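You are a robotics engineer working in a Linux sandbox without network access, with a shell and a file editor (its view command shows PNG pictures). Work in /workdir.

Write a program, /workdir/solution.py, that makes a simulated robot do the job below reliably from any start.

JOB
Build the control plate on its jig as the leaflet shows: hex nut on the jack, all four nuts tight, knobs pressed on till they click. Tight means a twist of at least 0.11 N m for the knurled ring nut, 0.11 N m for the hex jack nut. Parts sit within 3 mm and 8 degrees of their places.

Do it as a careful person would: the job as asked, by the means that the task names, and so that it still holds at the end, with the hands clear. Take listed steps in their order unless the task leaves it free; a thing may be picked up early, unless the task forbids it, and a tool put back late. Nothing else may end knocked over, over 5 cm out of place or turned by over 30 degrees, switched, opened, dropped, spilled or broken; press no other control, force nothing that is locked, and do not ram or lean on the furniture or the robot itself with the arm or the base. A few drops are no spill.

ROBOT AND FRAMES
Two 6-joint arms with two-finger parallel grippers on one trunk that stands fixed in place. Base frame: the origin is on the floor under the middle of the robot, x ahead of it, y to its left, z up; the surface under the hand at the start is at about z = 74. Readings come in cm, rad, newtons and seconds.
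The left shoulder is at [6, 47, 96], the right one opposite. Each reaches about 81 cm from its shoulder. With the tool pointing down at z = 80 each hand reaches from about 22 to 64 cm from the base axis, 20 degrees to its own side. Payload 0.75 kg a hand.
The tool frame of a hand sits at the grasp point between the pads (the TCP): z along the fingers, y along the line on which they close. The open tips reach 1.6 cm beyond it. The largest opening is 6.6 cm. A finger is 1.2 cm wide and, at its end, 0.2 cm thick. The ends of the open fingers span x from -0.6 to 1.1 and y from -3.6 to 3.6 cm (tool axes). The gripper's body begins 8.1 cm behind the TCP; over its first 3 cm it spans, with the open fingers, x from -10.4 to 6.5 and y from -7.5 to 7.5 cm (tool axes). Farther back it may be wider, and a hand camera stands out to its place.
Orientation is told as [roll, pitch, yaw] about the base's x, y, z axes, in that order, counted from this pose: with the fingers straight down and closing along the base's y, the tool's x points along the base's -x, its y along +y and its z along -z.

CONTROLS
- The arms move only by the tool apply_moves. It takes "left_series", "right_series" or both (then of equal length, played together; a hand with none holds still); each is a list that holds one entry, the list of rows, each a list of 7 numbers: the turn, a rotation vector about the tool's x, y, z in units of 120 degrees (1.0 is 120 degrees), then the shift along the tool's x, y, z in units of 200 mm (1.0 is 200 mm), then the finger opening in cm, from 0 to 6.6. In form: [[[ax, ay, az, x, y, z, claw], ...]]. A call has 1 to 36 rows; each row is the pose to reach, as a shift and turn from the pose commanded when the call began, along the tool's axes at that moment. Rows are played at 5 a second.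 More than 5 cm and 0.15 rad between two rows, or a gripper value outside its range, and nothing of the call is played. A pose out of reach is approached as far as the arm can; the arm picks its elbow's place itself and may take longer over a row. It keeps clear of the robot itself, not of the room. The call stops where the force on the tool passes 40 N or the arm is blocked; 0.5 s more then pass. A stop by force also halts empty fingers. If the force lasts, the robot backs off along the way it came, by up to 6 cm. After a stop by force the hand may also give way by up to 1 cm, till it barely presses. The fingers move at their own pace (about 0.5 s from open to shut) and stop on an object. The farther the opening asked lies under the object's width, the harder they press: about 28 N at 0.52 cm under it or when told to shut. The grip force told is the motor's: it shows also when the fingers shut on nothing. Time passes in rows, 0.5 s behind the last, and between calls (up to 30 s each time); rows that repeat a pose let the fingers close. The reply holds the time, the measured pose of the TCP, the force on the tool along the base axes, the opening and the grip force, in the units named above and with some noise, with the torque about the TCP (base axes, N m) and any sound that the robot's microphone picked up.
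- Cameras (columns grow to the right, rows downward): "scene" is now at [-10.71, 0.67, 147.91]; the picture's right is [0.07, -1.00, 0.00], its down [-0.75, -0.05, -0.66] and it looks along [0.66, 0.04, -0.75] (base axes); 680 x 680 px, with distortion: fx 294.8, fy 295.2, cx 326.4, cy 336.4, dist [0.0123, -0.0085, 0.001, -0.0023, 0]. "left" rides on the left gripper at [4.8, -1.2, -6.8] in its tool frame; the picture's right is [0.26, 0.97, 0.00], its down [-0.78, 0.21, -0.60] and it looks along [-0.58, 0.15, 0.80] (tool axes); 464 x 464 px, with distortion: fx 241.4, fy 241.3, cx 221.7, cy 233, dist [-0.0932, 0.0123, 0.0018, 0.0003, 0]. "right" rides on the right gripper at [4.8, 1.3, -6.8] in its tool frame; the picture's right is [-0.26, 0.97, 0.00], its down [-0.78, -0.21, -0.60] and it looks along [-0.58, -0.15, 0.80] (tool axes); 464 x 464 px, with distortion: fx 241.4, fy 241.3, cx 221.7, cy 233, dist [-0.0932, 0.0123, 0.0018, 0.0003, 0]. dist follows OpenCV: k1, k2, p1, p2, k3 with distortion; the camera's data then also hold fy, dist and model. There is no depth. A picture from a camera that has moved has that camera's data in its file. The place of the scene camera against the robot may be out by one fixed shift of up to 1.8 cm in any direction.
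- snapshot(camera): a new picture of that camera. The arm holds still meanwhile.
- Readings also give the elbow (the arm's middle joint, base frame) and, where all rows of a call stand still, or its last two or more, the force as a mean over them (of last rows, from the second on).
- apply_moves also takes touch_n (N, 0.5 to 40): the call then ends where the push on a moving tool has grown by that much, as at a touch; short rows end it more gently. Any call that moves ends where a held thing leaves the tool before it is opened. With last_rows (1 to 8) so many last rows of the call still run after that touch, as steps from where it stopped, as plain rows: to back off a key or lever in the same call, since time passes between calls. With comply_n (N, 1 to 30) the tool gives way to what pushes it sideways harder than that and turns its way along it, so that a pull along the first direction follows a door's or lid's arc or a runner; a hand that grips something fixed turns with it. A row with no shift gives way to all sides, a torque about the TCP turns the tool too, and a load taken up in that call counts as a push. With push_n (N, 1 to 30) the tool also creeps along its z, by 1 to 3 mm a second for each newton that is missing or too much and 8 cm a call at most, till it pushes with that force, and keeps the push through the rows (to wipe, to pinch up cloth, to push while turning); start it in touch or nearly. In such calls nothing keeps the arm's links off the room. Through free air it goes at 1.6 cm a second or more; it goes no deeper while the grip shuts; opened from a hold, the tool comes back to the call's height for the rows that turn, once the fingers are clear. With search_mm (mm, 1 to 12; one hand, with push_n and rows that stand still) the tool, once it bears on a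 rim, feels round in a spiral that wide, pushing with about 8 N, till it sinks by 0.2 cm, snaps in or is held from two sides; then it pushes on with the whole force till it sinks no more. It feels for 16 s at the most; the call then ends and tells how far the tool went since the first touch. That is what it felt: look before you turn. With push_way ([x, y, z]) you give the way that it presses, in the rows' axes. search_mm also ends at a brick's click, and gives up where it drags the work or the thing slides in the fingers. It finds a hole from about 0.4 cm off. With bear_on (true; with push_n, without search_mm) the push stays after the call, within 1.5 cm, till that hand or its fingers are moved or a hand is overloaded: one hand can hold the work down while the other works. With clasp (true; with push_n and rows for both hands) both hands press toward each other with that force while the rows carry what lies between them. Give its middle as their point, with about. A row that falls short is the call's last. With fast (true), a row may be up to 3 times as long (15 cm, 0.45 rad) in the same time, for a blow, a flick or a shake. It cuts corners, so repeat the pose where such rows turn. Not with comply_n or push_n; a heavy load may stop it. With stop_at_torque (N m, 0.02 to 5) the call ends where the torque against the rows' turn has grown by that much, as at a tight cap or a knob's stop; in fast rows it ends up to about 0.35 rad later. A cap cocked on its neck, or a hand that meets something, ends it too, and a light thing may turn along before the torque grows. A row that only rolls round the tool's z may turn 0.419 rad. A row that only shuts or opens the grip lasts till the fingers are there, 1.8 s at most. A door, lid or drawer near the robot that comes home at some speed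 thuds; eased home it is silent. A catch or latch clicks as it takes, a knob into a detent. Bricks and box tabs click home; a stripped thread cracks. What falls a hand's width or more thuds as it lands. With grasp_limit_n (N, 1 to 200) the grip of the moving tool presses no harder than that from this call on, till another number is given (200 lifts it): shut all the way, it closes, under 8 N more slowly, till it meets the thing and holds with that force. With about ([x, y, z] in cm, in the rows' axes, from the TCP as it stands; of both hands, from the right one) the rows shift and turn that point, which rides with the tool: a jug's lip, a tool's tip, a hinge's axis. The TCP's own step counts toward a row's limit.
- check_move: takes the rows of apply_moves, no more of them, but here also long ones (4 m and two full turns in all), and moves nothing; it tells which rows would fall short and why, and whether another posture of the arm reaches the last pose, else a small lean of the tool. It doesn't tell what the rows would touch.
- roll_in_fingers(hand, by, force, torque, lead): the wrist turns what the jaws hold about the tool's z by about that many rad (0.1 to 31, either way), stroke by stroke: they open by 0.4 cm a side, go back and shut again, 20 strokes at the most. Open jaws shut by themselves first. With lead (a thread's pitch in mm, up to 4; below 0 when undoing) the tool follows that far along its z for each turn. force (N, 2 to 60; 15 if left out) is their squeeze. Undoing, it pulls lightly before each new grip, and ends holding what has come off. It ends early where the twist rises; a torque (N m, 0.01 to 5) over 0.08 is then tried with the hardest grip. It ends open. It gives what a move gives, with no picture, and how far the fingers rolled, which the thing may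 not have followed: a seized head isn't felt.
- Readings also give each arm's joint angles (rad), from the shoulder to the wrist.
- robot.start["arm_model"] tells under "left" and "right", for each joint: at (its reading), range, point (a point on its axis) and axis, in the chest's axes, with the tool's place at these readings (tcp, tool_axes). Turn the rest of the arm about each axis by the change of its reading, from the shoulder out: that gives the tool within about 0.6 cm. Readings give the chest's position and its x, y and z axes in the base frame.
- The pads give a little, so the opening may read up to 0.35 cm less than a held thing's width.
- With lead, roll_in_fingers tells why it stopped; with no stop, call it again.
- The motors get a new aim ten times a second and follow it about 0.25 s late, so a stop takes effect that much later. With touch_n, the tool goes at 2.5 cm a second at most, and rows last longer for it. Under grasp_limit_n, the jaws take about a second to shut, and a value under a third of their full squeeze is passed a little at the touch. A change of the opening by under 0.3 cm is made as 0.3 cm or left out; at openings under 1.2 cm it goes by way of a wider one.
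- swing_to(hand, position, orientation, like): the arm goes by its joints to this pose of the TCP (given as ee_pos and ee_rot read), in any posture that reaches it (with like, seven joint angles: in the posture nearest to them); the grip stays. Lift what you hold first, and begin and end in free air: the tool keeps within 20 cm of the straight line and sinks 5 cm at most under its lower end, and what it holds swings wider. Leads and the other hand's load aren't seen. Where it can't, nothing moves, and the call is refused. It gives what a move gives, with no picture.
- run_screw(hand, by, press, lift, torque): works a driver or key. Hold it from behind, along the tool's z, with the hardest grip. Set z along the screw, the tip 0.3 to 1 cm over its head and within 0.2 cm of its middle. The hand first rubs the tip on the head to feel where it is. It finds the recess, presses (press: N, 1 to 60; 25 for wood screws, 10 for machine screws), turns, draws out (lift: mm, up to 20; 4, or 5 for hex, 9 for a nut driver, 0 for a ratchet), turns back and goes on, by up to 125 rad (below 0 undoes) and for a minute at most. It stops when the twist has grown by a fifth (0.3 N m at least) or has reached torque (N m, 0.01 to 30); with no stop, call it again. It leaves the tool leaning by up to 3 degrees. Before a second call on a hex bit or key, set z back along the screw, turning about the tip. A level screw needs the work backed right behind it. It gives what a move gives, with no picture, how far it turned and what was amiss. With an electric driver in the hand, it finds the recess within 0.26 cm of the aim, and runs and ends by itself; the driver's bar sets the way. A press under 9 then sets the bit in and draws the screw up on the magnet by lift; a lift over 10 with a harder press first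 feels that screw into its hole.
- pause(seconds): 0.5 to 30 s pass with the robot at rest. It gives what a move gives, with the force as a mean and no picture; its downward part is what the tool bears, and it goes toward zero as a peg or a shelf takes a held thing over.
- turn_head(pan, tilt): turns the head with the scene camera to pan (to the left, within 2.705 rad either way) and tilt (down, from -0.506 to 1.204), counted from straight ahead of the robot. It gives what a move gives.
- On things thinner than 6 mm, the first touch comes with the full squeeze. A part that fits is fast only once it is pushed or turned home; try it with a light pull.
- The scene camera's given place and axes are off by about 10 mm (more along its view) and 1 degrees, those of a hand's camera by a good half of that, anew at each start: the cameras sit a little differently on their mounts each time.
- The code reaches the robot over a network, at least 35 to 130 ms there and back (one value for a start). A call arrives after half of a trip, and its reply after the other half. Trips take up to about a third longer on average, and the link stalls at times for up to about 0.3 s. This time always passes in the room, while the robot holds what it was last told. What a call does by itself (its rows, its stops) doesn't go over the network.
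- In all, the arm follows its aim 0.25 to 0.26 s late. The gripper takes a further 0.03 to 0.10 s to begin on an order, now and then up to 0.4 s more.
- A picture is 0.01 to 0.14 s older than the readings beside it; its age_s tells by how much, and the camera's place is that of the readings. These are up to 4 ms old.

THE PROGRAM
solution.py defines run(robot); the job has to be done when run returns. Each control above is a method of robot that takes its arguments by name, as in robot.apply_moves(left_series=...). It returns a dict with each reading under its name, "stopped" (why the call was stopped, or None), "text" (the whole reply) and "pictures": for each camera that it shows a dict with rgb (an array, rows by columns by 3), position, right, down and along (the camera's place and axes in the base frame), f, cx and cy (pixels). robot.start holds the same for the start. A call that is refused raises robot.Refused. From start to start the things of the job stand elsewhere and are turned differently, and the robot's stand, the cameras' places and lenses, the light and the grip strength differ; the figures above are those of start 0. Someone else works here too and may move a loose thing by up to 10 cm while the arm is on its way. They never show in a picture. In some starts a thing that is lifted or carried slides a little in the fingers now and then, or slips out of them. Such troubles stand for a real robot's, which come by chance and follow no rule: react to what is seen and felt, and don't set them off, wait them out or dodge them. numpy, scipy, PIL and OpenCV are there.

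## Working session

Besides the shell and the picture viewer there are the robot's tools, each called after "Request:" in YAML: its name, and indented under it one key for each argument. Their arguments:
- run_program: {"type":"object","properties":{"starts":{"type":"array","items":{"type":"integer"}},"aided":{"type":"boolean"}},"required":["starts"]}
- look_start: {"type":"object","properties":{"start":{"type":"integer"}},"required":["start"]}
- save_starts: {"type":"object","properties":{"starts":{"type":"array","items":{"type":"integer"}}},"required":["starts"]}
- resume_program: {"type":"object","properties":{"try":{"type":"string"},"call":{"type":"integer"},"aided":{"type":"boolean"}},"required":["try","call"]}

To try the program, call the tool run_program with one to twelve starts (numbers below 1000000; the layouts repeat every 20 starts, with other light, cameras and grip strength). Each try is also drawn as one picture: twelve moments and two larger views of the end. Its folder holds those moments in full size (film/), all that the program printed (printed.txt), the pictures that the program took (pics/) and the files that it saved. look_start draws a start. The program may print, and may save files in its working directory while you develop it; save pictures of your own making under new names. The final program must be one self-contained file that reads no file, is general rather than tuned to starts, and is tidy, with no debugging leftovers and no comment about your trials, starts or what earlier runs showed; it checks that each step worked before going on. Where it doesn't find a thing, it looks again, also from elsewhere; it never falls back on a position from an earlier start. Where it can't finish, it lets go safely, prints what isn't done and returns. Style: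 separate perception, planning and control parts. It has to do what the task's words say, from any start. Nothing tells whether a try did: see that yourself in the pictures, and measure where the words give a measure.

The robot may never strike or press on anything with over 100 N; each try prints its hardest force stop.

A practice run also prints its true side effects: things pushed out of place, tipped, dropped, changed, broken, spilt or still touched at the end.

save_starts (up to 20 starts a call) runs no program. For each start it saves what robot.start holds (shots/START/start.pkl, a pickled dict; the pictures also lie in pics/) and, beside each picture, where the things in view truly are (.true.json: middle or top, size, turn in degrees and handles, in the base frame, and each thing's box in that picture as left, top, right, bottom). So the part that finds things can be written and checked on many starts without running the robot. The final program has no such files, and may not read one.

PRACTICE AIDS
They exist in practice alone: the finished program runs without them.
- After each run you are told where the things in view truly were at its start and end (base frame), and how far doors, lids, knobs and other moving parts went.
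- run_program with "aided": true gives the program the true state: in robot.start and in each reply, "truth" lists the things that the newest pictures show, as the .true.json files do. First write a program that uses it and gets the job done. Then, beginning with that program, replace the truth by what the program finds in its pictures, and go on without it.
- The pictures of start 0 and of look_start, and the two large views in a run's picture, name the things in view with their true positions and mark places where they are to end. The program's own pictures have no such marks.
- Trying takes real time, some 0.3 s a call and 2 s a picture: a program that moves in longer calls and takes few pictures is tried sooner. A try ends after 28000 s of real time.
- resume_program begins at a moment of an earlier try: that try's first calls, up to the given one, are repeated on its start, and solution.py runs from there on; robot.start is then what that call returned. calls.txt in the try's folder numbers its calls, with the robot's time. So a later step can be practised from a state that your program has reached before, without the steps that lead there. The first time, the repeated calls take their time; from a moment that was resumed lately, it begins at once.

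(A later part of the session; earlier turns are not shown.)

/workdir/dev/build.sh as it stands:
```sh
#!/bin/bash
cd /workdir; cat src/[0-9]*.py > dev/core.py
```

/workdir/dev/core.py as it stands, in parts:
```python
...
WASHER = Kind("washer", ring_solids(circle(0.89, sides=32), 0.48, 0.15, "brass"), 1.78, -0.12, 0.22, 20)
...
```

```bash
cd /workdir && cat > dev/opts.py <<'E'
from harness import *
import main
def stop(s,task,step,job): return step.kind is WASHER or time.time()-main.T0>40*60
def before(s,job): pass
def after(s,job): pass
E
bash dev/build.sh; cat src/0_dev.py; cat src/7_plan.py
```

```text
def note(*a):
    import numpy as np
    def f(x):
        if isinstance(x,np.ndarray): return np.array2string(x,precision=3,suppress_small=True,max_line_width=250)
        if isinstance(x,(float,np.floating)): return f'{x:.3f}'
        return str(x)
    line=' '.join([f'[{CALLS[0]}]']+[f(x) for x in a])
    if LOG[0] is None: print(line)
    else: LOG[0].write(line+'\n'); LOG[0].flush()
CALLS=[0]; LOG=[None]
LAGS=[]
SHOWN=[None]
def SHOW(*a):
    if SHOWN[0]: SHOWN[0](*a)
CHECKS=[None]
def CHECK(*a):
    if CHECKS[0]: CHECKS[0](*a)
def TEXT(side, reply):
    if reply.get("stopped") or "heard" in reply["text"]: note('TEXT', side, reply["stopped"], [l for l in reply["text"].split("\n") if not l.startswith(("left_", "right_", "chest", "head pan", "time"))])


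# ============================================================ planning

LEANS = deg([0] + [way * lean for lean in (3, 6, 9, 12, 16, 20, 25, 30, 35, 40, 45) for way in (-1, 1)])
RELAY_COST = 1.5
SPREAD_TO_TAKE = 1.6                        # how much wider than a part the fingers come down
SPREAD_TO_TURN = 0.95                       # and how much wider than a nut they turn back
PAD_TILT = deg(3.5)                         # how far the fingers may be off level on a nut
SWAY = 2.2                                  # how far the wrist may sway to keep them so
UNSEEN_HEIGHT = 3.3                         # no loose thing is taller


def hold(height, yaw, lean, tilt=0.0, width=0.0, offset=0.0):
    """The tool's pose in the frame of a part that it holds, the low corner of the higher tip at a height."""
    frame = turn(UP * yaw) @ turn(X_AXIS * tilt)
    R = frame @ turn(Y_AXIS * lean) @ FINGERS_DOWN
    inset = min(0.22, 1.5 * abs(lean))
    rise = (TIP_X1 - TIP[0] - inset) * abs(np.sin(lean)) - width / 2 * abs(np.tan(tilt))
    return pose(UP * height + frame @ (offset, 0, rise) - R @ (TIP - X_AXIS * np.sign(lean) * inset), R)


def grasp_yaws(kind):
    return deg([90, 270] if kind is PLATE else np.arange(0, 360, 60 if kind is HEX_NUT else 10))


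@functools.cache
def grasps(kind):
    """Ways to hold a kind of part, by turn about its axis and by variant, and what speaks against each."""
    variants = [(lean, 0, 0) for lean in LEANS]
    if kind is PLATE:
        variants = list(itertools.product(LEANS, deg([0, -4, 4, -8, 8, -12, 12]), np.arange(-6, 7) * 1.05))
    table = np.array([[hold(kind.grip_height, yaw, lean, tilt, kind.grip_width, offset)
                       for lean, tilt, offset in variants] for yaw in grasp_yaws(kind)])
    drawback = np.array([(offset / 5) ** 2 / 2 for _, _, offset in variants])
    if kind is POT:     # the camera should see its tab
        drawback = drawback + 0.7 * np.clip(table[..., 0, 0], 0, 1)
    return table, drawback


@functools.cache
def side_grasps(kind):
    """Ways to hold a small part from any side that keep clear of its own body, and what speaks against each."""
    waist = UP * (kind.height / 2 if kind in RINGS else kind.grip_height + 0.33)
    points = hand_points(kind.grip_width + 0.2, kind.grip_width + SPREAD_TO_TAKE)
    table, drawback = [], []
    for yaw, lean, offset in itertools.product(grasp_yaws(kind), deg(np.arange(-130, 131, 10)), (-0.3, 0, 0.3)):
        R = turn(UP * yaw) @ turn(Y_AXIS * lean) @ FINGERS_DOWN
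        T = pose(waist - R @ (TIP + (offset, 0, -0.2 - kind.leeway)), R)
        if kind.shape.distance(carry(T, points)).min() > 0:
            table.append(T)
            drawback.append((lean / kind.easy_lean) ** 2 / 5 + abs(offset))
    return np.array(table), np.array(drawback)


def hand_points(*openings):
    """Points on the outside of the hand, in its tool frame."""
    tip, root = FINGER_END[:4], FINGER_END[4:]
    rings = [tip + (root - tip) * share for share in (0, 0.12, 0.26, 0.42, 0.6, 0.8, 1)]
    finger = np.vstack([np.vstack([ring[:2], np.linspace(ring[2], ring[3], 4)]) for ring in rings] + [FINGER_ROOT[4:8]])
    fingers = [(finger + Y_AXIS * opening / 2) * [1, side, 1] for opening in openings for side in (1, -1)]
    return np.vstack(fingers + [HAND_BODY.corners])


class Obstacles:
    """What the hand has to keep clear of."""

    def __init__(self, bodies):
        self.relief = Relief(bodies)
        self.near, self.wide = (cv2.dilate(self.relief.grid, cv2.getStructuringElement(cv2.MORPH_ELLIPSE, (size, size)))
                                for size in (3, 11))

    @staticmethod
    def heights(points, grid):
        """How high points lie over a relief and over the leaflets."""
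        return points[..., 2] - np.maximum(grid[Relief.cells(points)], (points[..., 0] - LEAFLET_FOOT) / LEAFLET_SLANT)

    def clearance(self, points):
        """How far points lie over all that is known and over any loose thing that is not."""
        return min(self.heights(points, self.wide).min(), points[..., 2].min() - UNSEEN_HEIGHT)

    def free(self, point, radius):
        disc = np.vstack([level(circle(r, sides=16), 0) for r in np.arange(0.3, radius, 0.6)])
        return not self.wide[Relief.cells(point + disc)].any()


def spread_over(tools, points):
    return points @ tools[..., :3, :3].swapaxes(-1, -2) + tools[..., None, :3, 3]


def rate_poses(arm, obstacles, kind, tools, extra=0.0, openings=None):
    """For tool poses that take or leave a part: what speaks against each, and how far it has to be raised.

    With extra leeway for raising, the arm's limits are also taken less strictly."""
    cost, lift = np.full(tools.shape[:-2], np.inf), np.zeros(tools.shape[:-2])
    joints = arm.cal.joints(tools)
    slack = np.minimum(arm.linkage.slack(joints), arm.slack(shifted(tools, UP * 2.5)))
    lean, tilt = np.arccos(np.clip(-tools[..., 2, 2], -1, 1)), abs(tools[..., 2, 1])
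    good = (slack > (-0.03 if extra else 0.005)) & (lean < deg(58 if extra else 52)) & (tilt < (0.32 if extra else 0.24))
    if good.any():
        openings = openings or (kind.grip_width + 0.6 * (kind is not PLATE), kind.grip_width + SPREAD_TO_TAKE)
        points = spread_over(tools[good], hand_points(*openings))
        lift[good] = np.maximum(-obstacles.heights(points, obstacles.near).min(-1), 0)
        crowding = np.clip(-obstacles.heights(points, obstacles.wide) - lift[good, None], 0, 0.5).mean(-1)
        cost[good] = 12 * crowding
    cost += ((lean / kind.easy_lean) ** 2 + (tilt / 0.16) ** 2 + (lift / kind.leeway) ** 2) / 2
    cost += 0.3 * np.clip(1 - slack / 0.04, 0, 2) + 0.5 * np.clip(2 - joints[..., 2] / 0.35, 0, 1) ** 2
    cost += 0.06 * (joints[..., 5] / 2) ** 4
    return np.where(lift > kind.leeway + extra, np.inf, cost), lift


def pairings(first, second):
    """For each turn of a part between two places: the least cost of a grasp that suits both, and its index."""
    total = np.array([first + np.roll(second, -steps, 0) for steps in range(len(first))]).reshape(len(first), -1)
    return total.min(1), total.argmin(1)


def same_looks(kind, count):
    """The steps out of count to a full turn after which a kind of part looks the same."""
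    return range(0, count, 1 if kind.period is None else max(1, round(kind.period * count / (2 * np.pi))))


def waysides(arms, obstacles, kind):
    """Free places where a part can be set down, those best reached by both arms first."""
    def remoteness(point):
        return max(norm((point - arm.shoulder)[:2]) for arm in arms)

    if kind is PLATE:
        return [pose(PLATE_STAND)]
    places = []
    grid = [np.array([x, y, 0.0]) for x in np.arange(BENCH[0] + 5, -5, 2.5) for y in np.arange(-12, 21, 2.5)]
    for point in sorted(grid, key=remoteness):
        if len(places) < 3 and all(norm(point - p) > 4 for p in places) and obstacles.free(point, 3.5):
            places.append(point)
    if kind in RINGS:
        around = level(circle(0.78, sides=8), 0)
        pegs = [peg for peg in PEGS if obstacles.relief.at(peg + around).max() < PEG_TOP - 0.3]
        places += sorted(pegs, key=remoteness)[:2]
    return [pose(point) for point in places]


Carry = collections.namedtuple("Carry", "cost arm part grasp touch target direct")


def plan_carry(arms, obstacles, part, goal):
    """The best way to take a part to its goal, or else to a wayside from which it can be taken there."""
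    kind = part.kind
    table, drawback = grasps(kind)
    count, plans = len(table), []

    def rate(arm, T):
        return rate_poses(arm, obstacles, kind, T @ table)

    def add(cost, arm, index, target, direct):
        lift = takes[arm][1].flat[index]
        grasp = inverse(part.T) @ shifted(part.T @ table.reshape(-1, 4, 4)[index], UP * lift)
        touch = lift > 0 and (kind in RINGS or kind is PLATE and part.T[2, 3] < 1)
        plans.append(Carry(cost, arm, part, grasp, bool(touch), target, direct))

    takes = {arm: rate(arm, part.T) for arm in arms}
    leaves = {}
    for arm in arms:
        cost = rate(arm, goal)[0]
        leaves[arm] = np.min([np.roll(cost, -steps, 0) for steps in same_looks(kind, count)], axis=0)
        total = takes[arm][0] + leaves[arm] + drawback
        add(total.min(), arm, total.argmin(), goal, True)
    if kind is not PLATE and min(plan.cost for plan in plans) > RELAY_COST:
        for place in waysides(arms, obstacles, kind):
            there = {arm: rate(arm, place)[0] for arm in arms}
            onward = np.min([pairings(leaves[arm], there[arm])[0] for arm in arms], axis=0)
            for arm in arms:
                cost, index = pairings(takes[arm][0], there[arm])
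                steps = (cost + onward).argmin()
                target = place @ upright((0, 0, 0), 2 * np.pi * steps / count)
                add(RELAY_COST + cost[steps] + onward[steps], arm, index[steps], target, False)
    return min(plans, key=lambda plan: plan.cost)


def plan_righting(arms, obstacles, part):
    """The best way to take a small part that has fallen over, so that it can be set aside more upright."""
    table, drawback = side_grasps(part.kind)
    plans = []
    for arm in arms:
        cost, lift = rate_poses(arm, obstacles, part.kind, part.T @ table)
        cost += drawback + RELAY_COST
        best = cost.argmin()
        grasp = inverse(part.T) @ shifted(part.T @ table[best], UP * lift[best])
        plans.append(Carry(cost[best], arm, part, grasp, False, None, False))
    return min(plans, key=lambda plan: plan.cost)


def open_ways(obstacles, part):
    """Level shifts of one drag, those first that take a part to the most open and even ground."""
    points = carry(part.T, part.kind.shape.points[::2])
    around = (points[:, None] + level(circle(1.2, sides=6), 0)).reshape(-1, 3)

    def cost(shift):
        in_the_way = obstacles.relief.at(np.array([around + shift * share for share in (0.3, 0.6, 1)]))
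        off_the_bench = 1 - on_bench(around + 2 * shift).mean()
        return np.maximum(in_the_way - points[:, 2].min(), 0).mean() + in_the_way[-1].std() + 9 * off_the_bench

    return sorted(level(circle(3.2), 0), key=cost)


def plan_drag(arms, obstacles, part):
    """The point by which a part is drawn toward a place where it can be taken, and the shift."""
    shifts = open_ways(obstacles, part)
    if part.kind is not PLATE:
        return np.r_[carry(part.T, part.kind.core)[:2], carry(part.T, part.kind.shape.corners)[:, 2].max()], shifts[0]
    face = carry(part.T, PLATE_FACE)

    def frees(shift):
        struck = (obstacles.relief.at(face + np.linspace(0, 1, 16)[:, None, None] * shift) > face[:, 2] + 0.3).mean(1)
        return struck.max() < struck[0] + 0.006 and np.isfinite(
            plan_carry(arms, obstacles, Part(PLATE, shifted(part.T, shift)), PLATE_STEP.pose(PLATE_SEAT)).cost)

    shift = next((shift for count in range(1, 6) for shift in shifts if frees(count * shift)), shifts[0])
    # The plate does not follow by friction, so a corner of the fingers is hooked into a hole.
    return max(carry(part.T, np.array([(0, y, PLATE.height) for y in POST_Y[1:3]])), key=shift.dot), shift


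def plan_touch(arm, obstacles, point, opening, least_lean):
    """A tool pose with the finger tips on a point."""
    table = upright(point - UP * KNOB.grip_height) @ grasps(KNOB)[0][:, abs(LEANS) >= least_lean].reshape(-1, 4, 4)
    cost, _ = rate_poses(arm, obstacles, KNOB, table, 0.1, (opening, opening + 0.6))
    if np.isinf(cost.min()):
        raise Trouble("there is no room for the fingers")
    return table[cost.argmin()]


def plan_setting(arm, obstacles, kind, grip, target, extra, any_turn=False):
    """Turn a target so that a part with pose grip in the hand is best set down there: cost, pose, gap left."""
    period = deg(10) if any_turn or kind.period is None or kind is HEX_NUT else kind.period
    targets = np.array([upright(target[:3, 3], yaw) @ pose(R=target[:3, :3])
                        for yaw in np.arange(0, 2 * np.pi - 1e-6, period)])
    tools = targets @ inverse(grip)
    cost, lift = rate_poses(arm, obstacles, kind, tools, extra)
    cost += 0.08 * norm(tools[:, :3, 1] - arm.tool[:3, 1], axis=1)
    return cost.min(), targets[cost.argmin()], lift[cost.argmin()]


def plan_aside(arm, obstacles, kind, grip, places):
    """The pose at one of some places in which a held part is best let go: upright, or else as nearly so as can be."""
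    turns, settings = [turn(Y_AXIS * lean) @ FINGERS_DOWN @ grip[:3, :3] for lean in LEANS], []
    for place, R in itertools.product(places, [np.eye(3)] + [turn(-UP * yaw_of(R)) @ R for R in turns]):
        target = place @ pose(-UP * (kind.shape.corners @ R[2]).min(), R)
        cost, target, _ = plan_setting(arm, obstacles, kind, grip, target, 1.5, kind is not PLATE)
        settings.append((cost + 4 * (tilt_of(R) / kind.easy_lean) ** 2, target))
    cost, target = min(settings, key=lambda setting: setting[0])
    if np.isinf(cost):
        raise Trouble(f"the {kind.name} cannot be set down as it is held")
    return target


def plan_look(arm, obstacles, target, distance, roll=0.0, lean=0.0, tilt=0.0):
    """A tool pose that points at a place from a distance, leaning no more than it has to."""
    out = np.asarray(target) - arm.shoulder
    heading = turn(UP * np.arctan2(out[1], out[0])) @ turn(X_AXIS * tilt)
    for back in (0, 3, 6, 10, 15):
        for lean in np.arange(lean, deg(50), deg(3)):
            R = heading @ turn(-Y_AXIS * lean) @ turn(UP * roll) @ FINGERS_DOWN
            T = pose(target - R @ (TIP + UP * (distance + back)), R)
            if arm.slack(T) > 0.03 and obstacles.clearance(carry(T, hand_points(FULL_OPEN))) > 1:
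                return T
        lean = 0.0
    raise Trouble("no place to look from")


def plan_way(arm, obstacles, goal, points):
    """Tool poses that lead up, across and down to a goal with the given points of the tool frame clear."""
    def aloft(T, z):
        T = shifted(T, UP * max(0, z - carry(T, TIP)[2]))
        return shifted(T, -arm.beyond_reach(T))

    z = min(arm.tip[2], carry(goal, TIP)[2])
    for _ in range(8):
        way = [aloft(arm.tool, z), aloft(goal, z)]
        across = arm.path(way[1:], 1.0, True, arm.cal.joints(way[0]))
        tools = np.array([arm.cal.tool(q) for q in across[::2]] + way)
        short = 1.0 - obstacles.clearance(spread_over(tools, points))
        if short < 0:
            break
        z += short + 0.2
    return [way[0], way[0], way[1], way[1], goal]


Stroke = collections.namedtuple("Stroke", "start arc sway afresh")


def plan_stroke(arm, nut, height, brief):
    """The grip from which a nut is turned furthest clockwise, by how much, and how far the wrist sways.

    For a brief stroke the wrist does not sway."""
    out = nut.middle - arm.shoulder
    heading, length = np.arctan2(out[1], out[0]), arm.linkage.hand + TIP_Z
    place = upright(nut.middle * [1, 1, 0], heading)
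    least, fair, easy = (norm(arm.beyond_reach(place @ hold(height, np.pi / 2, 0), bend))
                         for bend in (LEAST_BEND, 0.55, 0.68))
    leaning = least > length * PAD_TILT
    short = fair if leaning else min(easy, length * PAD_TILT)       # how far the wrist stays short of the nut
    if short > 9:
        raise Trouble(f"the {nut.kind.name} is out of reach")
    sway = SWAY * (leaning and not brief)
    yaw = half = np.arctan2(sway, short) + np.arcsin(length * PAD_TILT / np.hypot(sway, short)) if leaning else 2.6
    if nut.kind is HEX_NUT:
        ahead = 0.5 if leaning and brief else 0.1
        yaw -= (heading + half - yaw_of(nut.T) + ahead) % HEX_NUT.period - ahead
    if leaning:
        wrist = turn(-UP * yaw) @ [-short, -np.clip(short * np.tan(min(yaw, 1.5)), -sway, sway), 0] / length
        start = place @ hold(0, yaw, np.arcsin(wrist[0]), -np.arcsin(wrist[1]))
    else:
        start = place @ pose(R=turn(-Y_AXIS * short / length)) @ hold(0, yaw, 0) @ pose(X_AXIS * 0.15)
    start = shifted(start, UP * (height - finger_ends(start, nut.kind.grip_width).mean()))
    return Stroke(start, yaw + half, sway, leaning and brief)


def plan_order(arms):
    """All steps in the leaflet's order; nuts within easy reach come first, as they steady the work for the rest."""
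    def stretch(step):
        tool = step.pose(step.rest) @ hold(0, 0, 0)
        return min(norm(arm.beyond_reach(tool)) for arm in arms) * (step.kind in NUTS)

    return [step for stage in STAGES for step in sorted(stage, key=stretch)]
```

Request:
resume_program:
  try: "045_start183"
  call: 199

```text
start 183: the program ran to its end; ended at 371 s after 51 calls; force stops 0; side effects: none; picture: runs/050_start183/film.png
truly, at the start (base frame, cm): control pot middle [58.0, 23.3, 75.6], turned 89.0 degrees; control pot middle [56.3, 12.9, 75.6], turned -98.0 degrees; control pot middle [45.8, 26.8, 75.6], turned 8.0 degrees; jack socket middle [52.1, -7.0, 75.5], turned 33.0 degrees; bare control plate middle [57.0, 0.0, 75.8], turned -90.0 degrees; brass washer middle [42.4, -15.9, 75.7], turned 90.0 degrees; brass washer middle [47.0, -17.8, 74.6], turned 93.0 degrees; brass washer middle [51.5, -18.1, 74.6], turned 96.0 degrees; brass washer middle [55.6, -15.9, 75.7], turned 90.0 degrees; knurled ring nut middle [42.4, -21.5, 75.8], turned 90.0 degrees; knurled ring nut middle [46.8, -21.5, 75.8], turned 90.0 degrees; knurled ring nut middle [51.2, -21.5, 75.8], turned 90.0 degrees; hex jack nut middle [55.6, -21.5, 75.8], turned 90.0 degrees; cream dome knob middle [59.6, 31.2, 74.9], turned -120.0 degrees; cream dome knob middle [37.0, 13.0, 74.9], turned -109.0 degrees; cream dome knob middle [51.8, 1.5, 74.9], turned -2.0 degrees
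truly, at the end (base frame, cm): control pot middle [44.3, 2.1, 77.4], turned -91.0 degrees; control pot middle [44.3, -2.1, 77.4], turned -93.0 degrees; control pot middle [44.3, 6.3, 77.4], turned -91.0 degrees; jack socket middle [45.0, -6.3, 76.3], turned 90.0 degrees; bare control plate middle [45.0, -0.1, 77.2], turned -90.0 degrees; brass washer middle [42.4, -15.9, 75.7], turned 90.0 degrees; brass washer middle [47.0, -17.8, 74.6], turned 93.0 degrees; brass washer middle [51.5, -18.1, 74.6], turned 96.0 degrees; knurled ring nut middle [42.4, -21.5, 75.8], turned 90.0 degrees; knurled ring nut middle [46.8, -21.5, 75.8], turned 90.0 degrees; knurled ring nut middle [51.2, -21.5, 75.8], turned 90.0 degrees; hex jack nut middle [55.6, -21.5, 75.8], turned 90.0 degrees; cream dome knob middle [59.6, 31.2, 74.9], turned -120.0 degrees; cream dome knob middle [37.0, 13.0, 74.9], turned -109.0 degrees; cream dome knob middle [50.6, 1.4, 74.9], turned -6.0 degrees; red pickup middle [33.5, 37.5, 75.0], turned -87.0 degrees
```

```bash
cd /workdir; grep -v "^\[[0-9]*\] \(station\|fingers\|glide\|sink\)" runs/050_start183/log.txt | cut -c1-220 | head -80; cat runs/050_start183/printed.txt
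```

```text
[199] TASK fetch plate 0 t 0 cpu 1 real 231
[201] sight pot -2.100 seated 0.950 6.529 0.739 [-0.008 -2.091  1.824] 0.535 -0.571
[201] sight jack -6.300 seated 0.925 4.959 0.648 [ 0.04  -6.255  0.769] 0.986 -1.548
[203] sight pot 6.300 seated 0.945 6.240 0.740 [-0.043  6.29   1.858] 0.257 0.438
[203] sight pot 2.100 seated 0.974 7.102 0.741 [-0.005  2.15   1.805] 0.829 -0.168
[203] sight pot -2.100 seated 0.990 10.343 0.738 [-0.007 -2.092  1.825] 0.366 -0.617
[203] sight jack -6.300 seated 0.955 4.219 0.684 [-0.005 -6.308  0.777] 0.477 1.215
[203] plan plate inf left [ 9.025 -1.197  0.31 ] 9.159 False True [0.  0.  3.4]
[205] plate [([9.0, -1.2, 0.3], 11, 0.88), ([9.0, -1.2, 0.3], 11, 0.88), ([9.0, -1.2, 0.3], 11, 0.88), ([9.0, -1.2, 0.3], 10, 0.88)]
[205] found [ 9.009 -1.196  0.   ] [('plate', [9.0, -1.2, 0.3], 0, 11, 0.88)]
[205] plan plate inf left [ 9.027 -1.213  0.322] 10.679 False True [0.  0.  3.4]
[210] dragged [-0.    -3.218  0.   ] [ 9.221 -5.381  0.481] [3.8 6.8 8.2]
[215] plate [([8.9, -3.6, 0.3], 11, 0.89), ([8.9, -3.6, 0.3], 11, 0.89), ([8.9, -3.6, 0.3], 11, 0.89), ([8.9, -3.6, 0.3], 11, 0.89)]
[215] found [ 9.008 -4.431  0.   ] [('plate', [8.9, -3.6, 0.3], 1, 11, 0.89)]
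[215] TASK fetch plate 0 t 326.500 cpu 6 real 267
[217] sight pot -2.100 seated 0.955 6.524 0.753 [-0.023 -2.102  1.843] 0.456 -0.399
[217] sight jack -6.300 seated 0.809 4.961 0.637 [ 0.036 -6.245  0.774] 0.875 -1.308
[219] sight pot 6.300 seated 0.938 6.235 0.741 [-0.053  6.307  1.853] 0.467 0.463
[219] sight pot 2.100 seated 0.973 7.123 0.745 [-0.016  2.149  1.797] 0.620 -0.175
[219] sight pot -2.100 seated 0.977 10.105 0.750 [ 0.003 -2.086  1.813] 0.395 -0.531
[219] sight jack -6.300 seated 0.657 4.916 0.699 [-0.005 -6.315  0.774] 0.831 1.648
[219] plan plate 1.926 right [ 8.909 -3.615  0.321] 9.535 True True [0.  0.  3.4]
[221] plate [([8.9, -3.6, 0.3], 11, 0.86), ([8.9, -3.6, 0.3], 11, 0.86), ([8.9, -3.6, 0.4], 11, 0.86), ([8.9, -3.6, 0.3], 11, 0.85)]
[221] found [ 8.89  -3.616  0.   ] [('plate', [8.9, -3.6, 0.3], 1, 11, 0.86)]
[221] plan plate 1.876 right [ 8.874 -3.632  0.341] 9.409 True True [0.  0.  3.4]
[223] seen plate 0.850 [ 0.084  0.006 -0.041  0.     0.034 -0.001]
[231] grip [-0.063  0.011  0.024] 3.460 26.900 [ 9.252 -9.618  0.19 ]
[232] held plate 0.809 0.809 [ 0.174  0.13   0.004  0.    -0.008  0.004]
[235] held plate 0.794 0.794 [ 0.008  0.013 -0.021 -0.007 -0.004 -0.001]
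[250] sight plate 0 seated 1.000 45.341 0.848 [ 0.004 -0.073  3.105] 0.315 -0.448
[250] sight pot -2.100 seated 0.847 1.145 0.786 [ 0.013 -2.089  1.807] 0.575 -2.680
[250] TASK fetch washer 6.300 t 370.900 cpu 12 real 326
[250] ENOUGH
```

View /workdir/runs/050_start183/film.png

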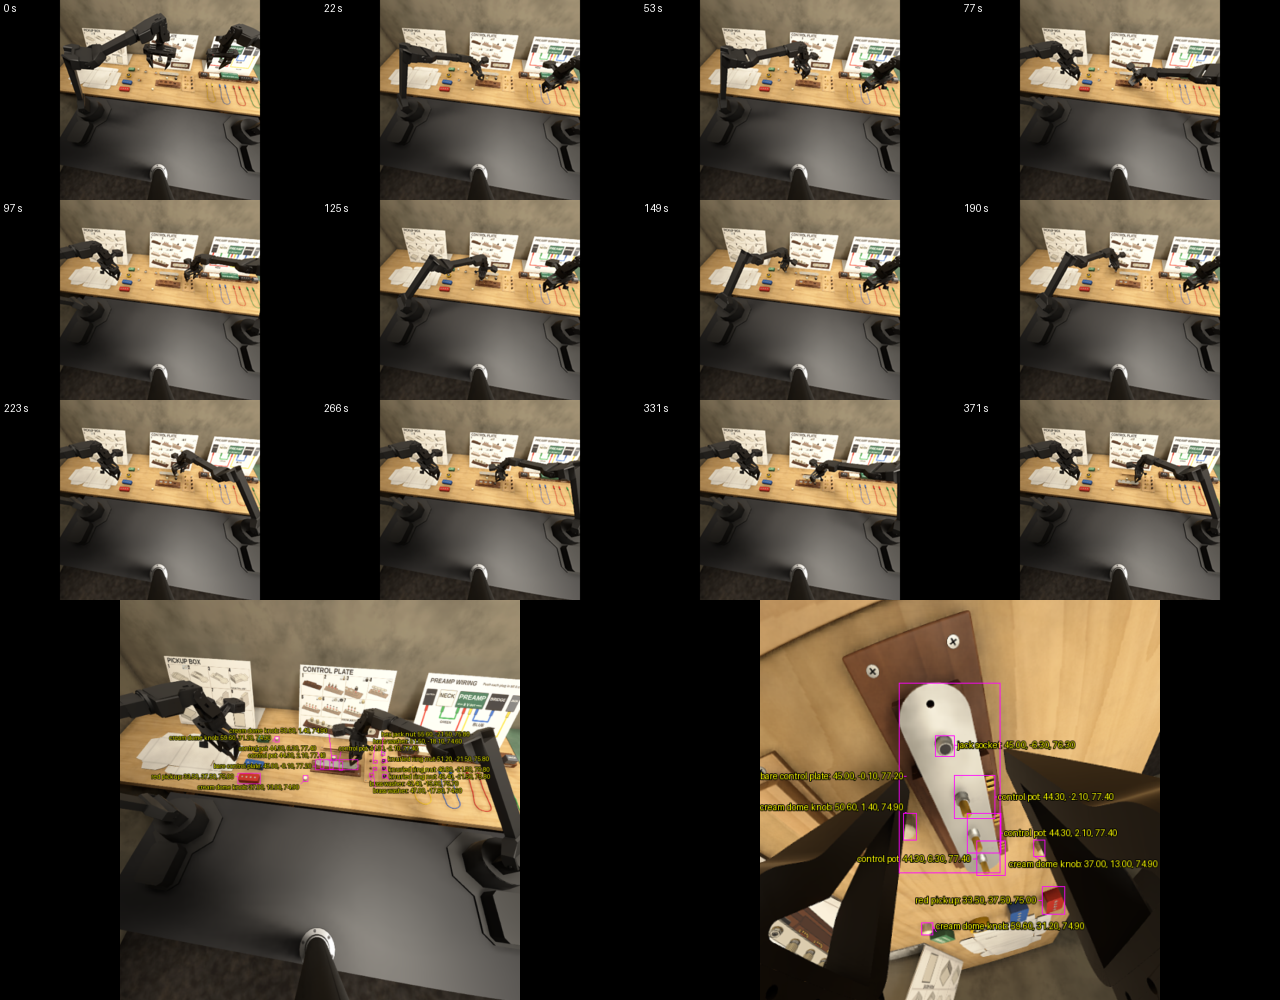

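```bash
cd /workdir && cat src/1_geometry.py src/2_models.py
```

```text
import collections
import functools
import itertools

import cv2
import numpy as np
from scipy.spatial import ConvexHull
from scipy.spatial.transform import Rotation

X_AXIS, Y_AXIS, UP = np.eye(3)
deg = np.radians
norm = np.linalg.norm


class Trouble(Exception):
    """A step did not work."""


# ============================================================ geometry

def turn(vector):
    return cv2.Rodrigues(np.asarray(vector, float).reshape(3, 1))[0]


def turn_vector(R):
    return Rotation.from_matrix(R).as_rotvec()


def pose(position=(0, 0, 0), R=None):
    T = np.eye(4)
    T[:3, 3] = position
    if R is not None:
        T[:3, :3] = R
    return T


def upright(position, yaw=0.0):
    return pose(position, turn(UP * yaw))


def inverse(T):
    return pose(-T[:3, :3].T @ T[:3, 3], T[:3, :3].T)


def carry(T, points):
    return np.asarray(points, float) @ T[:3, :3].T + T[:3, 3]


def twist(step, pivot):
    """The motion that turns by step[3:] about pivot and shifts by step[:3]."""
    R = turn(step[3:])
    return pose(pivot - R @ pivot + step[:3], R)


def untwist(T, pivot):
    return np.r_[carry(T, pivot) - pivot, turn_vector(T[:3, :3])]


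def shifted(T, shift):
    return pose(shift) @ T


def unit(v):
    return v / (norm(v, axis=-1, keepdims=True) + 1e-12)


def wrap(angle, period=2 * np.pi):
    return (angle + period / 2) % period - period / 2


def yaw_of(T):
    return np.arctan2(T[1, 0] - T[0, 1], T[0, 0] + T[1, 1])


def tilt_of(T):
    return np.arccos(np.clip(T[2, 2], -1, 1))


def circle(radius, x=0.0, y=0.0, sides=24):
    a = np.arange(sides) * 2 * np.pi / sides
    if sides > 6:
        radius *= 1 + (np.pi / sides) ** 2 / 3
    return np.c_[x + radius * np.cos(a), y + radius * np.sin(a)]


def rectangle(x0, x1, y0, y1):
    return np.array([[x0, y0], [x1, y0], [x1, y1], [x0, y1]], float)


def level(outline, z):
    return np.c_[outline, np.full(len(outline), z)]


def fill(size, points):
    """A mask of the convex hull of (column, row) points."""
    hull = cv2.convexHull(np.rint(np.clip(points, -2000, 2000) * 16).astype(np.int32))
    return cv2.fillConvexPoly(np.zeros(size, np.uint8), hull, 1, shift=4) > 0


class Solid:
    """A convex body, with sample points along its edges and along rims drawn on its faces."""

    def __init__(self, corners, tone=None, step=0.25, rims=()):
        self.corners, self.tone, self.rims = np.asarray(corners, float), tone, rims
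        hull = ConvexHull(self.corners)
        faces = hull.equations
        self.planes = faces[np.unique(faces.round(6), axis=0, return_index=True)[1]]
        self.middle = self.corners.mean(0)
        self.radius = norm(self.corners - self.middle, axis=1).max()
        edges = []
        for i, (simplex, neighbours) in enumerate(zip(hull.simplices, hull.neighbors)):
            for k, j in enumerate(neighbours):
                if i < j and faces[i, :3] @ faces[j, :3] < 0.99999:
                    edges.append((*self.corners[np.delete(simplex, k)], faces[i, :3], faces[j, :3]))
        for rim, normal in rims:
            edges += [(a, b, normal, normal) for a, b in zip(rim, np.roll(rim, 1, 0))]
        points, spans, normals = [], [], []
        for a, b, n1, n2 in edges:
            count = max(1, int(norm(b - a) / step + 0.8))
            points += [a + (b - a) * (k + 0.5) / count for k in range(count)]
            spans += [(b - a) / count] * count
            normals += [(n1, n2)] * count
        self.points, self.spans, self.normals = map(np.array, (points, spans, normals))
        bend = (self.normals[:, 0] * self.normals[:, 1]).sum(1)
        self.sharp = (bend < 0.7) | (bend > 0.99999)

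    def shows(self, eye):
        """Which edge samples are outline or crease as seen from eye."""
        front = np.einsum("nkj,nj->nk", self.normals, eye - self.points) > 0
        return (front[:, 0] != front[:, 1]) | (front[:, 0] & self.sharp)

    def entry(self, eye, points, margin=0.0):
        """The share of the way from eye to each point at which it enters the solid, else inf."""
        way = points - eye
        t = np.clip(way @ (self.middle - eye) / (way * way).sum(1), 0, 1)
        near = norm(eye + t[:, None] * way - self.middle, axis=1) < self.radius + 2 * margin + 0.02
        share = np.full(len(points), np.inf)
        if near.any():
            rate = way[near] @ self.planes[:, :3].T
            t = -(self.planes[:, :3] @ eye + self.planes[:, 3] - margin) / np.where(rate == 0, 1e-12, rate)
            first, last = np.where(rate < 0, t, 0).max(1), np.where(rate >= 0, t, 1).min(1)
            share[near] = np.where(first < np.minimum(last, 1), first, np.inf)
        return share

    def distance(self, points):
        return (points @ self.planes[:, :3].T + self.planes[:, 3]).max(1)


def prism(outline, z0, z1, tone=None, holes=(), step=0.25, through=False):
    rims = [(level(h, z1), UP) for h in holes] + [(level(h, z0), -UP) for h in holes if through]
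    return Solid(np.vstack([level(outline, z0), level(outline, z1)]), tone, step, rims)


def lathe(profile, tone, step=0.15):
    return Solid(np.vstack([level(circle(r), z) for r, z in profile]), tone, step)


class Shape:
    """A rigid body made of convex solids."""

    def __init__(self, solids):
        self.solids = solids
        self.points = np.vstack([s.points for s in solids])
        self.spans = np.vstack([s.spans for s in solids])
        self.corners = np.vstack([s.corners for s in solids])
        self.middle = (self.corners.min(0) + self.corners.max(0)) / 2
        self.radius = norm(self.corners - self.middle, axis=1).max()

    def entries(self, eye, points, margin=0.0):
        return np.array([s.entry(eye, points, margin) for s in self.solids])

    def hides(self, eye, points, margin=0.0):
        way = unit(points - eye)
        near = norm(np.cross(way, self.middle - eye), axis=1) < self.radius + 2 * margin + 0.02
        hidden = np.zeros(len(points), bool)
        if near.any():
            hidden[near] = np.isfinite(self.entries(eye, points[near], margin)).any(0)
        return hidden

    def shows(self, eye):
        index = np.flatnonzero(np.concatenate([s.shows(eye) for s in self.solids]))
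        return index[~self.hides(eye, self.points[index], -0.004)]

    def distance(self, points):
        return np.min([s.distance(points) for s in self.solids], axis=0)


# ============================================================ the station and its parts
# The work frame has its origin on the bench under the middle of the jig, x away from the robot.

BENCH_HEIGHT = 74.0
POST_Y = (6.3, 2.1, -2.1, -6.3)             # three pots and the jack
BLOCK_TOP, LOW_BLOCK_TOP, BOARD_TOP = 2.48, 1.64, 0.5
POT_FLOOR, JACK_FLOOR = 1.8, 0.78
PLATE_SEAT, WASHER_SEAT, NUT_SEAT, KNOB_SEAT = 3.08, 3.28, 3.43, 4.03
BUSHING_TOP, SHAFT_TOP, PIN_TOP = 3.88, 4.98, 1.92
PLATE_STAND = np.array([12.0, 0.0, 1.7])
PEG_X = (-2.6, 1.8, 6.2, 10.6)
WASHER_PEG_Y, NUT_PEG_Y, PEG_TOP = -15.9, -21.5, 1.6
PEGS = [np.array([x, y, PEG_TOP]) for y in (WASHER_PEG_Y, NUT_PEG_Y) for x in PEG_X]
LEANING = pose((1.17, 0, -0.52), turn(Y_AXIS * deg(41)))     # a ring that leans on a peg
BENCH = (-20.0, 19.0)                       # from its front edge to the leaflets
LEAFLET_FOOT, LEAFLET_SLANT = 18.0, 0.65
BOARD = (-5.97, 13.97, -23.97, -13.03)
JIG_SCREWS = [circle(0.32, x, y, 12) for x in (-2.2, 2.2) for y in (-10.41, 10.41)]
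BOARD_SCREWS = [circle(0.32, x, y, 12) for x in (-5.3, 13.3) for y in (-23.29, -13.7)]


def jig_solids():
    pockets = [circle(1.24, 0, y, 32) for y in POST_Y[:3]]
    socket = rectangle(-0.86, 0.86, POST_Y[3] - 1.01, POST_Y[3] + 1.01)
    pins = [prism(circle(0.12, -1.77, y + side, 8), BLOCK_TOP, 2.97, "brass")
            for y in POST_Y[:3] for side in (-1.05, 1.05)]
    return [prism(rectangle(-3.39, 3.39, -11.48, 11.48), 0, 0.77, "walnut", JIG_SCREWS, 0.4),
            prism(rectangle(-2.59, 2.59, -4.2, 8.6), 0.77, BLOCK_TOP - 0.02, "walnut", pockets, 0.4),
            prism(rectangle(-1.97, 1.97, -8.58, -4.2), 0.77, LOW_BLOCK_TOP - 0.02, "walnut", [socket], 0.3),
            *pins]


def board_solids():
    solids = [prism(rectangle(*BOARD), 0, BOARD_TOP - 0.02, "wood", BOARD_SCREWS, 0.5)]
    for x in PEG_X:
        for y in (WASHER_PEG_Y, NUT_PEG_Y):
            solids += [prism(circle(0.58, x, y, 12), BOARD_TOP, PEG_TOP - 0.04, "wood", step=0.4),
                       prism(circle(0.27, x, y, 8), PEG_TOP - 0.04, PIN_TOP, "wood", step=0.4)]
    return solids


def pot_solids():
    lugs = [prism(rectangle(-2.49, -1.96, y - 0.145, y + 0.145), 0.9, 0.97, "brass", step=0.15)
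            for y in (-0.52, 0, 0.52)]
    return [prism(circle(1.2, sides=32), 0, 1.08, "steel"),
            prism(circle(0.82), 1.08, 1.28, "steel"),
            lathe([(0.447, 1.28), (0.447, 1.9), (0.3, 2.08)], "steel"),
            prism(circle(0.275, sides=16), 2.08, 3.18, "brass", step=0.15),
            prism(rectangle(-1.96, -0.8, -0.79, 0.79), 0.9, 1.03, "orange", step=0.15), *lugs]


def jack_solids():
    return [prism(rectangle(-0.78, 0.78, -0.93, 0.93), 0, 2.09, "black", step=0.15),
            prism(circle(0.795), 2.09, 2.2, "steel"),
            lathe([(0.445, 2.2), (0.445, 2.85), (0.34, 3.05)], "steel"),
            prism(circle(0.275, sides=16), 3.0, 3.1, "black")]


def plate_solids():
    a = np.linspace(0, np.pi, 17)
    end = np.c_[1.8 * np.cos(a), 7.6 + 1.8 * np.sin(a)]
    holes = [circle(0.48, 0, y, 16) for y in POST_Y] + [circle(0.18, 0, y, 10) for y in (-8.51, 8.51)]
    return [prism(np.vstack([end, -end]), 0, 0.2, "steel", holes, 0.4, through=True)]


def ring_solids(outline, hole, height, tone):
    return [prism(outline, 0, height, tone, [circle(hole, sides=20)], 0.15, through=True)]


class Kind:
    """A sort of part: its shape, where the finger tips take it and how it may be turned."""

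    def __init__(self, name, solids, grip_width, grip_height, leeway, easy_lean, period=None, outline=0.43):
        self.name, self.shape = name, Shape(solids)
        self.grip_width, self.grip_height = grip_width, grip_height
        self.leeway = leeway            # how much higher the tips may take it, or let it go
        self.easy_lean = deg(easy_lean)
        self.period = period            # turn after which it looks the same; None if round
        self.height = self.shape.corners[:, 2].max()
        self.core = solids[0].middle    # the middle of its main body
        self.slide = self.height - grip_height      # how far it may slide down before it leaves the fingers
        self.outline = outline          # the least share of its outline that shows where it truly is


class Part:
    """A part at pose T; score tells how well it was seen, and from how far."""

    fallen = False                      # whether it was found by the search that allows any way up

    def __init__(self, kind, T, score=0.0, distance=0.0):
        self.kind, self.T, self.score, self.distance = kind, T, score, distance
        self.turned = 0.0               # how far a nut has been screwed on

    @property
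    def middle(self):
        return carry(self.T, UP * self.kind.height / 2)

    @property
    def body(self):
        return self.kind.shape, self.T


class Relief:
    """The height of the highest thing over each cell of the bench."""

    CELL, CORNER, SIZE = 0.15, np.array([-30.0, -50.0]), (480, 700)

    def __init__(self, bodies=()):
        self.grid = np.zeros(self.SIZE, np.float32)
        for shape, T in bodies:
            for solid in shape.solids:
                corners = carry(T, solid.corners)
                cells = (corners[:, :2] - self.CORNER) / self.CELL
                low = np.maximum(cells.min(0).astype(int), 0)
                patch = self.grid[low[0]:max(0, int(cells[:, 0].max()) + 2), low[1]:max(0, int(cells[:, 1].max()) + 2)]
                if patch.size:
                    np.maximum(patch, fill(patch.shape, (cells - low)[:, ::-1]) * corners[:, 2].max(), out=patch)

    @classmethod
    def cells(cls, points):
        index = np.clip(np.rint((points[..., :2] - cls.CORNER) / cls.CELL).astype(int), 0, np.array(cls.SIZE) - 1)
        return index[..., 0], index[..., 1]

    def at(self, points):
        return self.grid[self.cells(points)]


STATION = Shape(jig_solids() + board_solids())
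STAND = Shape([prism(rectangle(10.4, 13.6, -8.55, 8.55), 0, 0.2, "wood", step=0.5),
               prism(rectangle(11.2, 12.8, -7.6, 7.6), 0.2, 1.7, "wood", step=0.5)])
PLATFORM = Shape([prism(rectangle(0, 20, -45, 45), 0, 82.9, step=20)])      # the robot's own, in the base frame
# Where the fingers would close on something else instead of the plate.
FOOT_OF_STAND = Shape([prism(rectangle(9, 15, -9.4, 9.4), 0, 0.55, step=20)])
TOP_OF_JIG = Shape([prism(rectangle(-3.4, 3.4, -9.4, 9.4), 0, 2.85, step=20)])
SCREW_HEADS = Shape([prism(head, z - 0.05, z, "steel")
                     for heads, z in ((JIG_SCREWS, 0.77), (BOARD_SCREWS, BOARD_TOP - 0.02)) for head in heads])
FIXTURES = [(STATION, np.eye(4)), (STAND, np.eye(4))]
POT = Kind("pot", pot_solids(), 0.89, 1.48, 0.1, 16, 2 * np.pi)
JACK = Kind("jack", jack_solids(), 0.89, 2.4, 0.1, 16, np.pi)
PLATE = Kind("plate", plate_solids(), 3.6, -0.65, 0.75, 30, np.pi)
WASHER = Kind("washer", ring_solids(circle(0.89, sides=32), 0.48, 0.15, "brass"), 1.78, -0.12, 0.22, 20)
RING_NUT = Kind("ring nut", ring_solids(circle(0.83, sides=32), 0.45, 0.4, "black"), 1.66, -0.05, 0.2, 22)
HEX_NUT = Kind("hex nut", ring_solids(circle(0.866, sides=6), 0.46, 0.4, "steel"), 1.6, -0.05, 0.2, 22, np.pi / 3)
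KNOB = Kind("knob", [lathe(((0.98, 0), (0.98, 1.45), (0.7, 1.67), (0.3, 1.79)), "cream")], 1.96, 0.35, 0.5, 20,
            outline=0.33)
PLATE_FACE = np.array(list(itertools.product(np.linspace(-1.7, 1.7, 18), np.linspace(-8.6, 8.6, 60), [0])))
RINGS, TALL_PARTS = (WASHER, RING_NUT, HEX_NUT), (POT, JACK, KNOB)
NUTS = (RING_NUT, HEX_NUT)


class Step:
    """One part's way onto the jig, told by the heights of its underside."""

    def __init__(self, kind, y, gate, release, rest, slack, tilt):
        self.kind, self.y = kind, y
        self.gate = gate                # where it may catch on a rim
        self.release = release          # where it is let go
        self.rest = rest                # where it then comes to rest
        self.slack, self.tilt = slack, deg(tilt)    # how much higher, and how tilted, it may be seen there

    def pose(self, z, yaw=0.0):
        return upright((0, self.y, z), yaw)

    def covers(self, other):
        return self.rest > other.rest and (self.y == other.y or PLATE in (self.kind, other.kind))


POT_STEPS = [Step(POT, y, BLOCK_TOP, POT_FLOOR, POT_FLOOR, 0.16, 3) for y in POST_Y[:3]]
PLATE_STEP = Step(PLATE, 0, SHAFT_TOP, 3.4, PLATE_SEAT, 0.14, 2.5)
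# The leaflet's stages, in their order; within a stage the order is free.
STAGES = (POT_STEPS,
          [Step(JACK, POST_Y[3], LOW_BLOCK_TOP, JACK_FLOOR, JACK_FLOOR, 0.16, 3.5)],
          [PLATE_STEP],
          [Step(WASHER, y, SHAFT_TOP, 3.65, WASHER_SEAT, 0.2, 7) for y in POST_Y[:3]]
          + [Step(WASHER, POST_Y[3], BUSHING_TOP, 3.55, WASHER_SEAT, 0.2, 7)],
          [Step(RING_NUT, y, SHAFT_TOP, 3.95, 3.85, 0.35, 15) for y in (POST_Y[1], POST_Y[2], POST_Y[0])]
          + [Step(HEX_NUT, POST_Y[3], None, 3.75, 3.9, 0.25, 10)],
          [Step(KNOB, y, SHAFT_TOP, 4.25, KNOB_SEAT, 0.5, 10) for y in POST_Y[:3]])

# The hand, in its tool frame.
TIP_Z, TIP_X0, TIP_X1 = 1.55, -0.1, 0.87
TIP = np.array([(TIP_X0 + TIP_X1) / 2, 0, TIP_Z])
FINGER_END = np.array([(TIP_X1, 0, TIP_Z), (TIP_X0, 0, TIP_Z), (TIP_X1, 0.21, TIP_Z), (TIP_X0, 0.21, TIP_Z),
                       (1.68, 0.39, -2.5), (-1.56, 0.39, -2.5), (1.68, 1.99, -2.5), (-1.56, 1.2, -2.5)])
FINGER_ROOT = np.vstack([FINGER_END[4:], [(3.4, 0.7, -5.5), (3.4, 3.2, -5.5), (-2.6, 0.7, -5.5), (-2.6, 2.6, -5.5),
                                          (2.0, 0.8, -8.1), (2.0, 3.2, -8.1), (-2.6, 0.8, -8.1), (-2.6, 3.2, -8.1)]])
HAND_BODY = Shape([prism(rectangle(-2.8, 3.0, -7.5, 7.5), -13, -8.1, step=1.5),
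                   prism(rectangle(3.0, 6.5, -2.8, 2.8), -11, -6.6, step=1.5),
                   prism(rectangle(-10.4, -2.8, -2.6, 2.6), -13, -8.1, step=1.5)])
FINGER = Shape([Solid(FINGER_END, "black", 0.12), Solid(FINGER_ROOT, "black", 1.0)])
OTHER_FINGER = Shape([Solid(s.corners * [1, -1, 1], "black", step) for s, step in zip(FINGER.solids, (0.12, 1.0))])


def fingers_at(tool, opening):
    """Both fingers as (shape, pose)."""
    return [(FINGER, tool @ pose((0, opening / 2, 0))), (OTHER_FINGER, tool @ pose((0, -opening / 2, 0)))]


def finger_ends(tool, opening):
    """How low the gripping edge of each finger reaches."""
    return np.array([carry(T, FINGER_END[:2])[:, 2].min() for _, T in fingers_at(tool, opening)])
```

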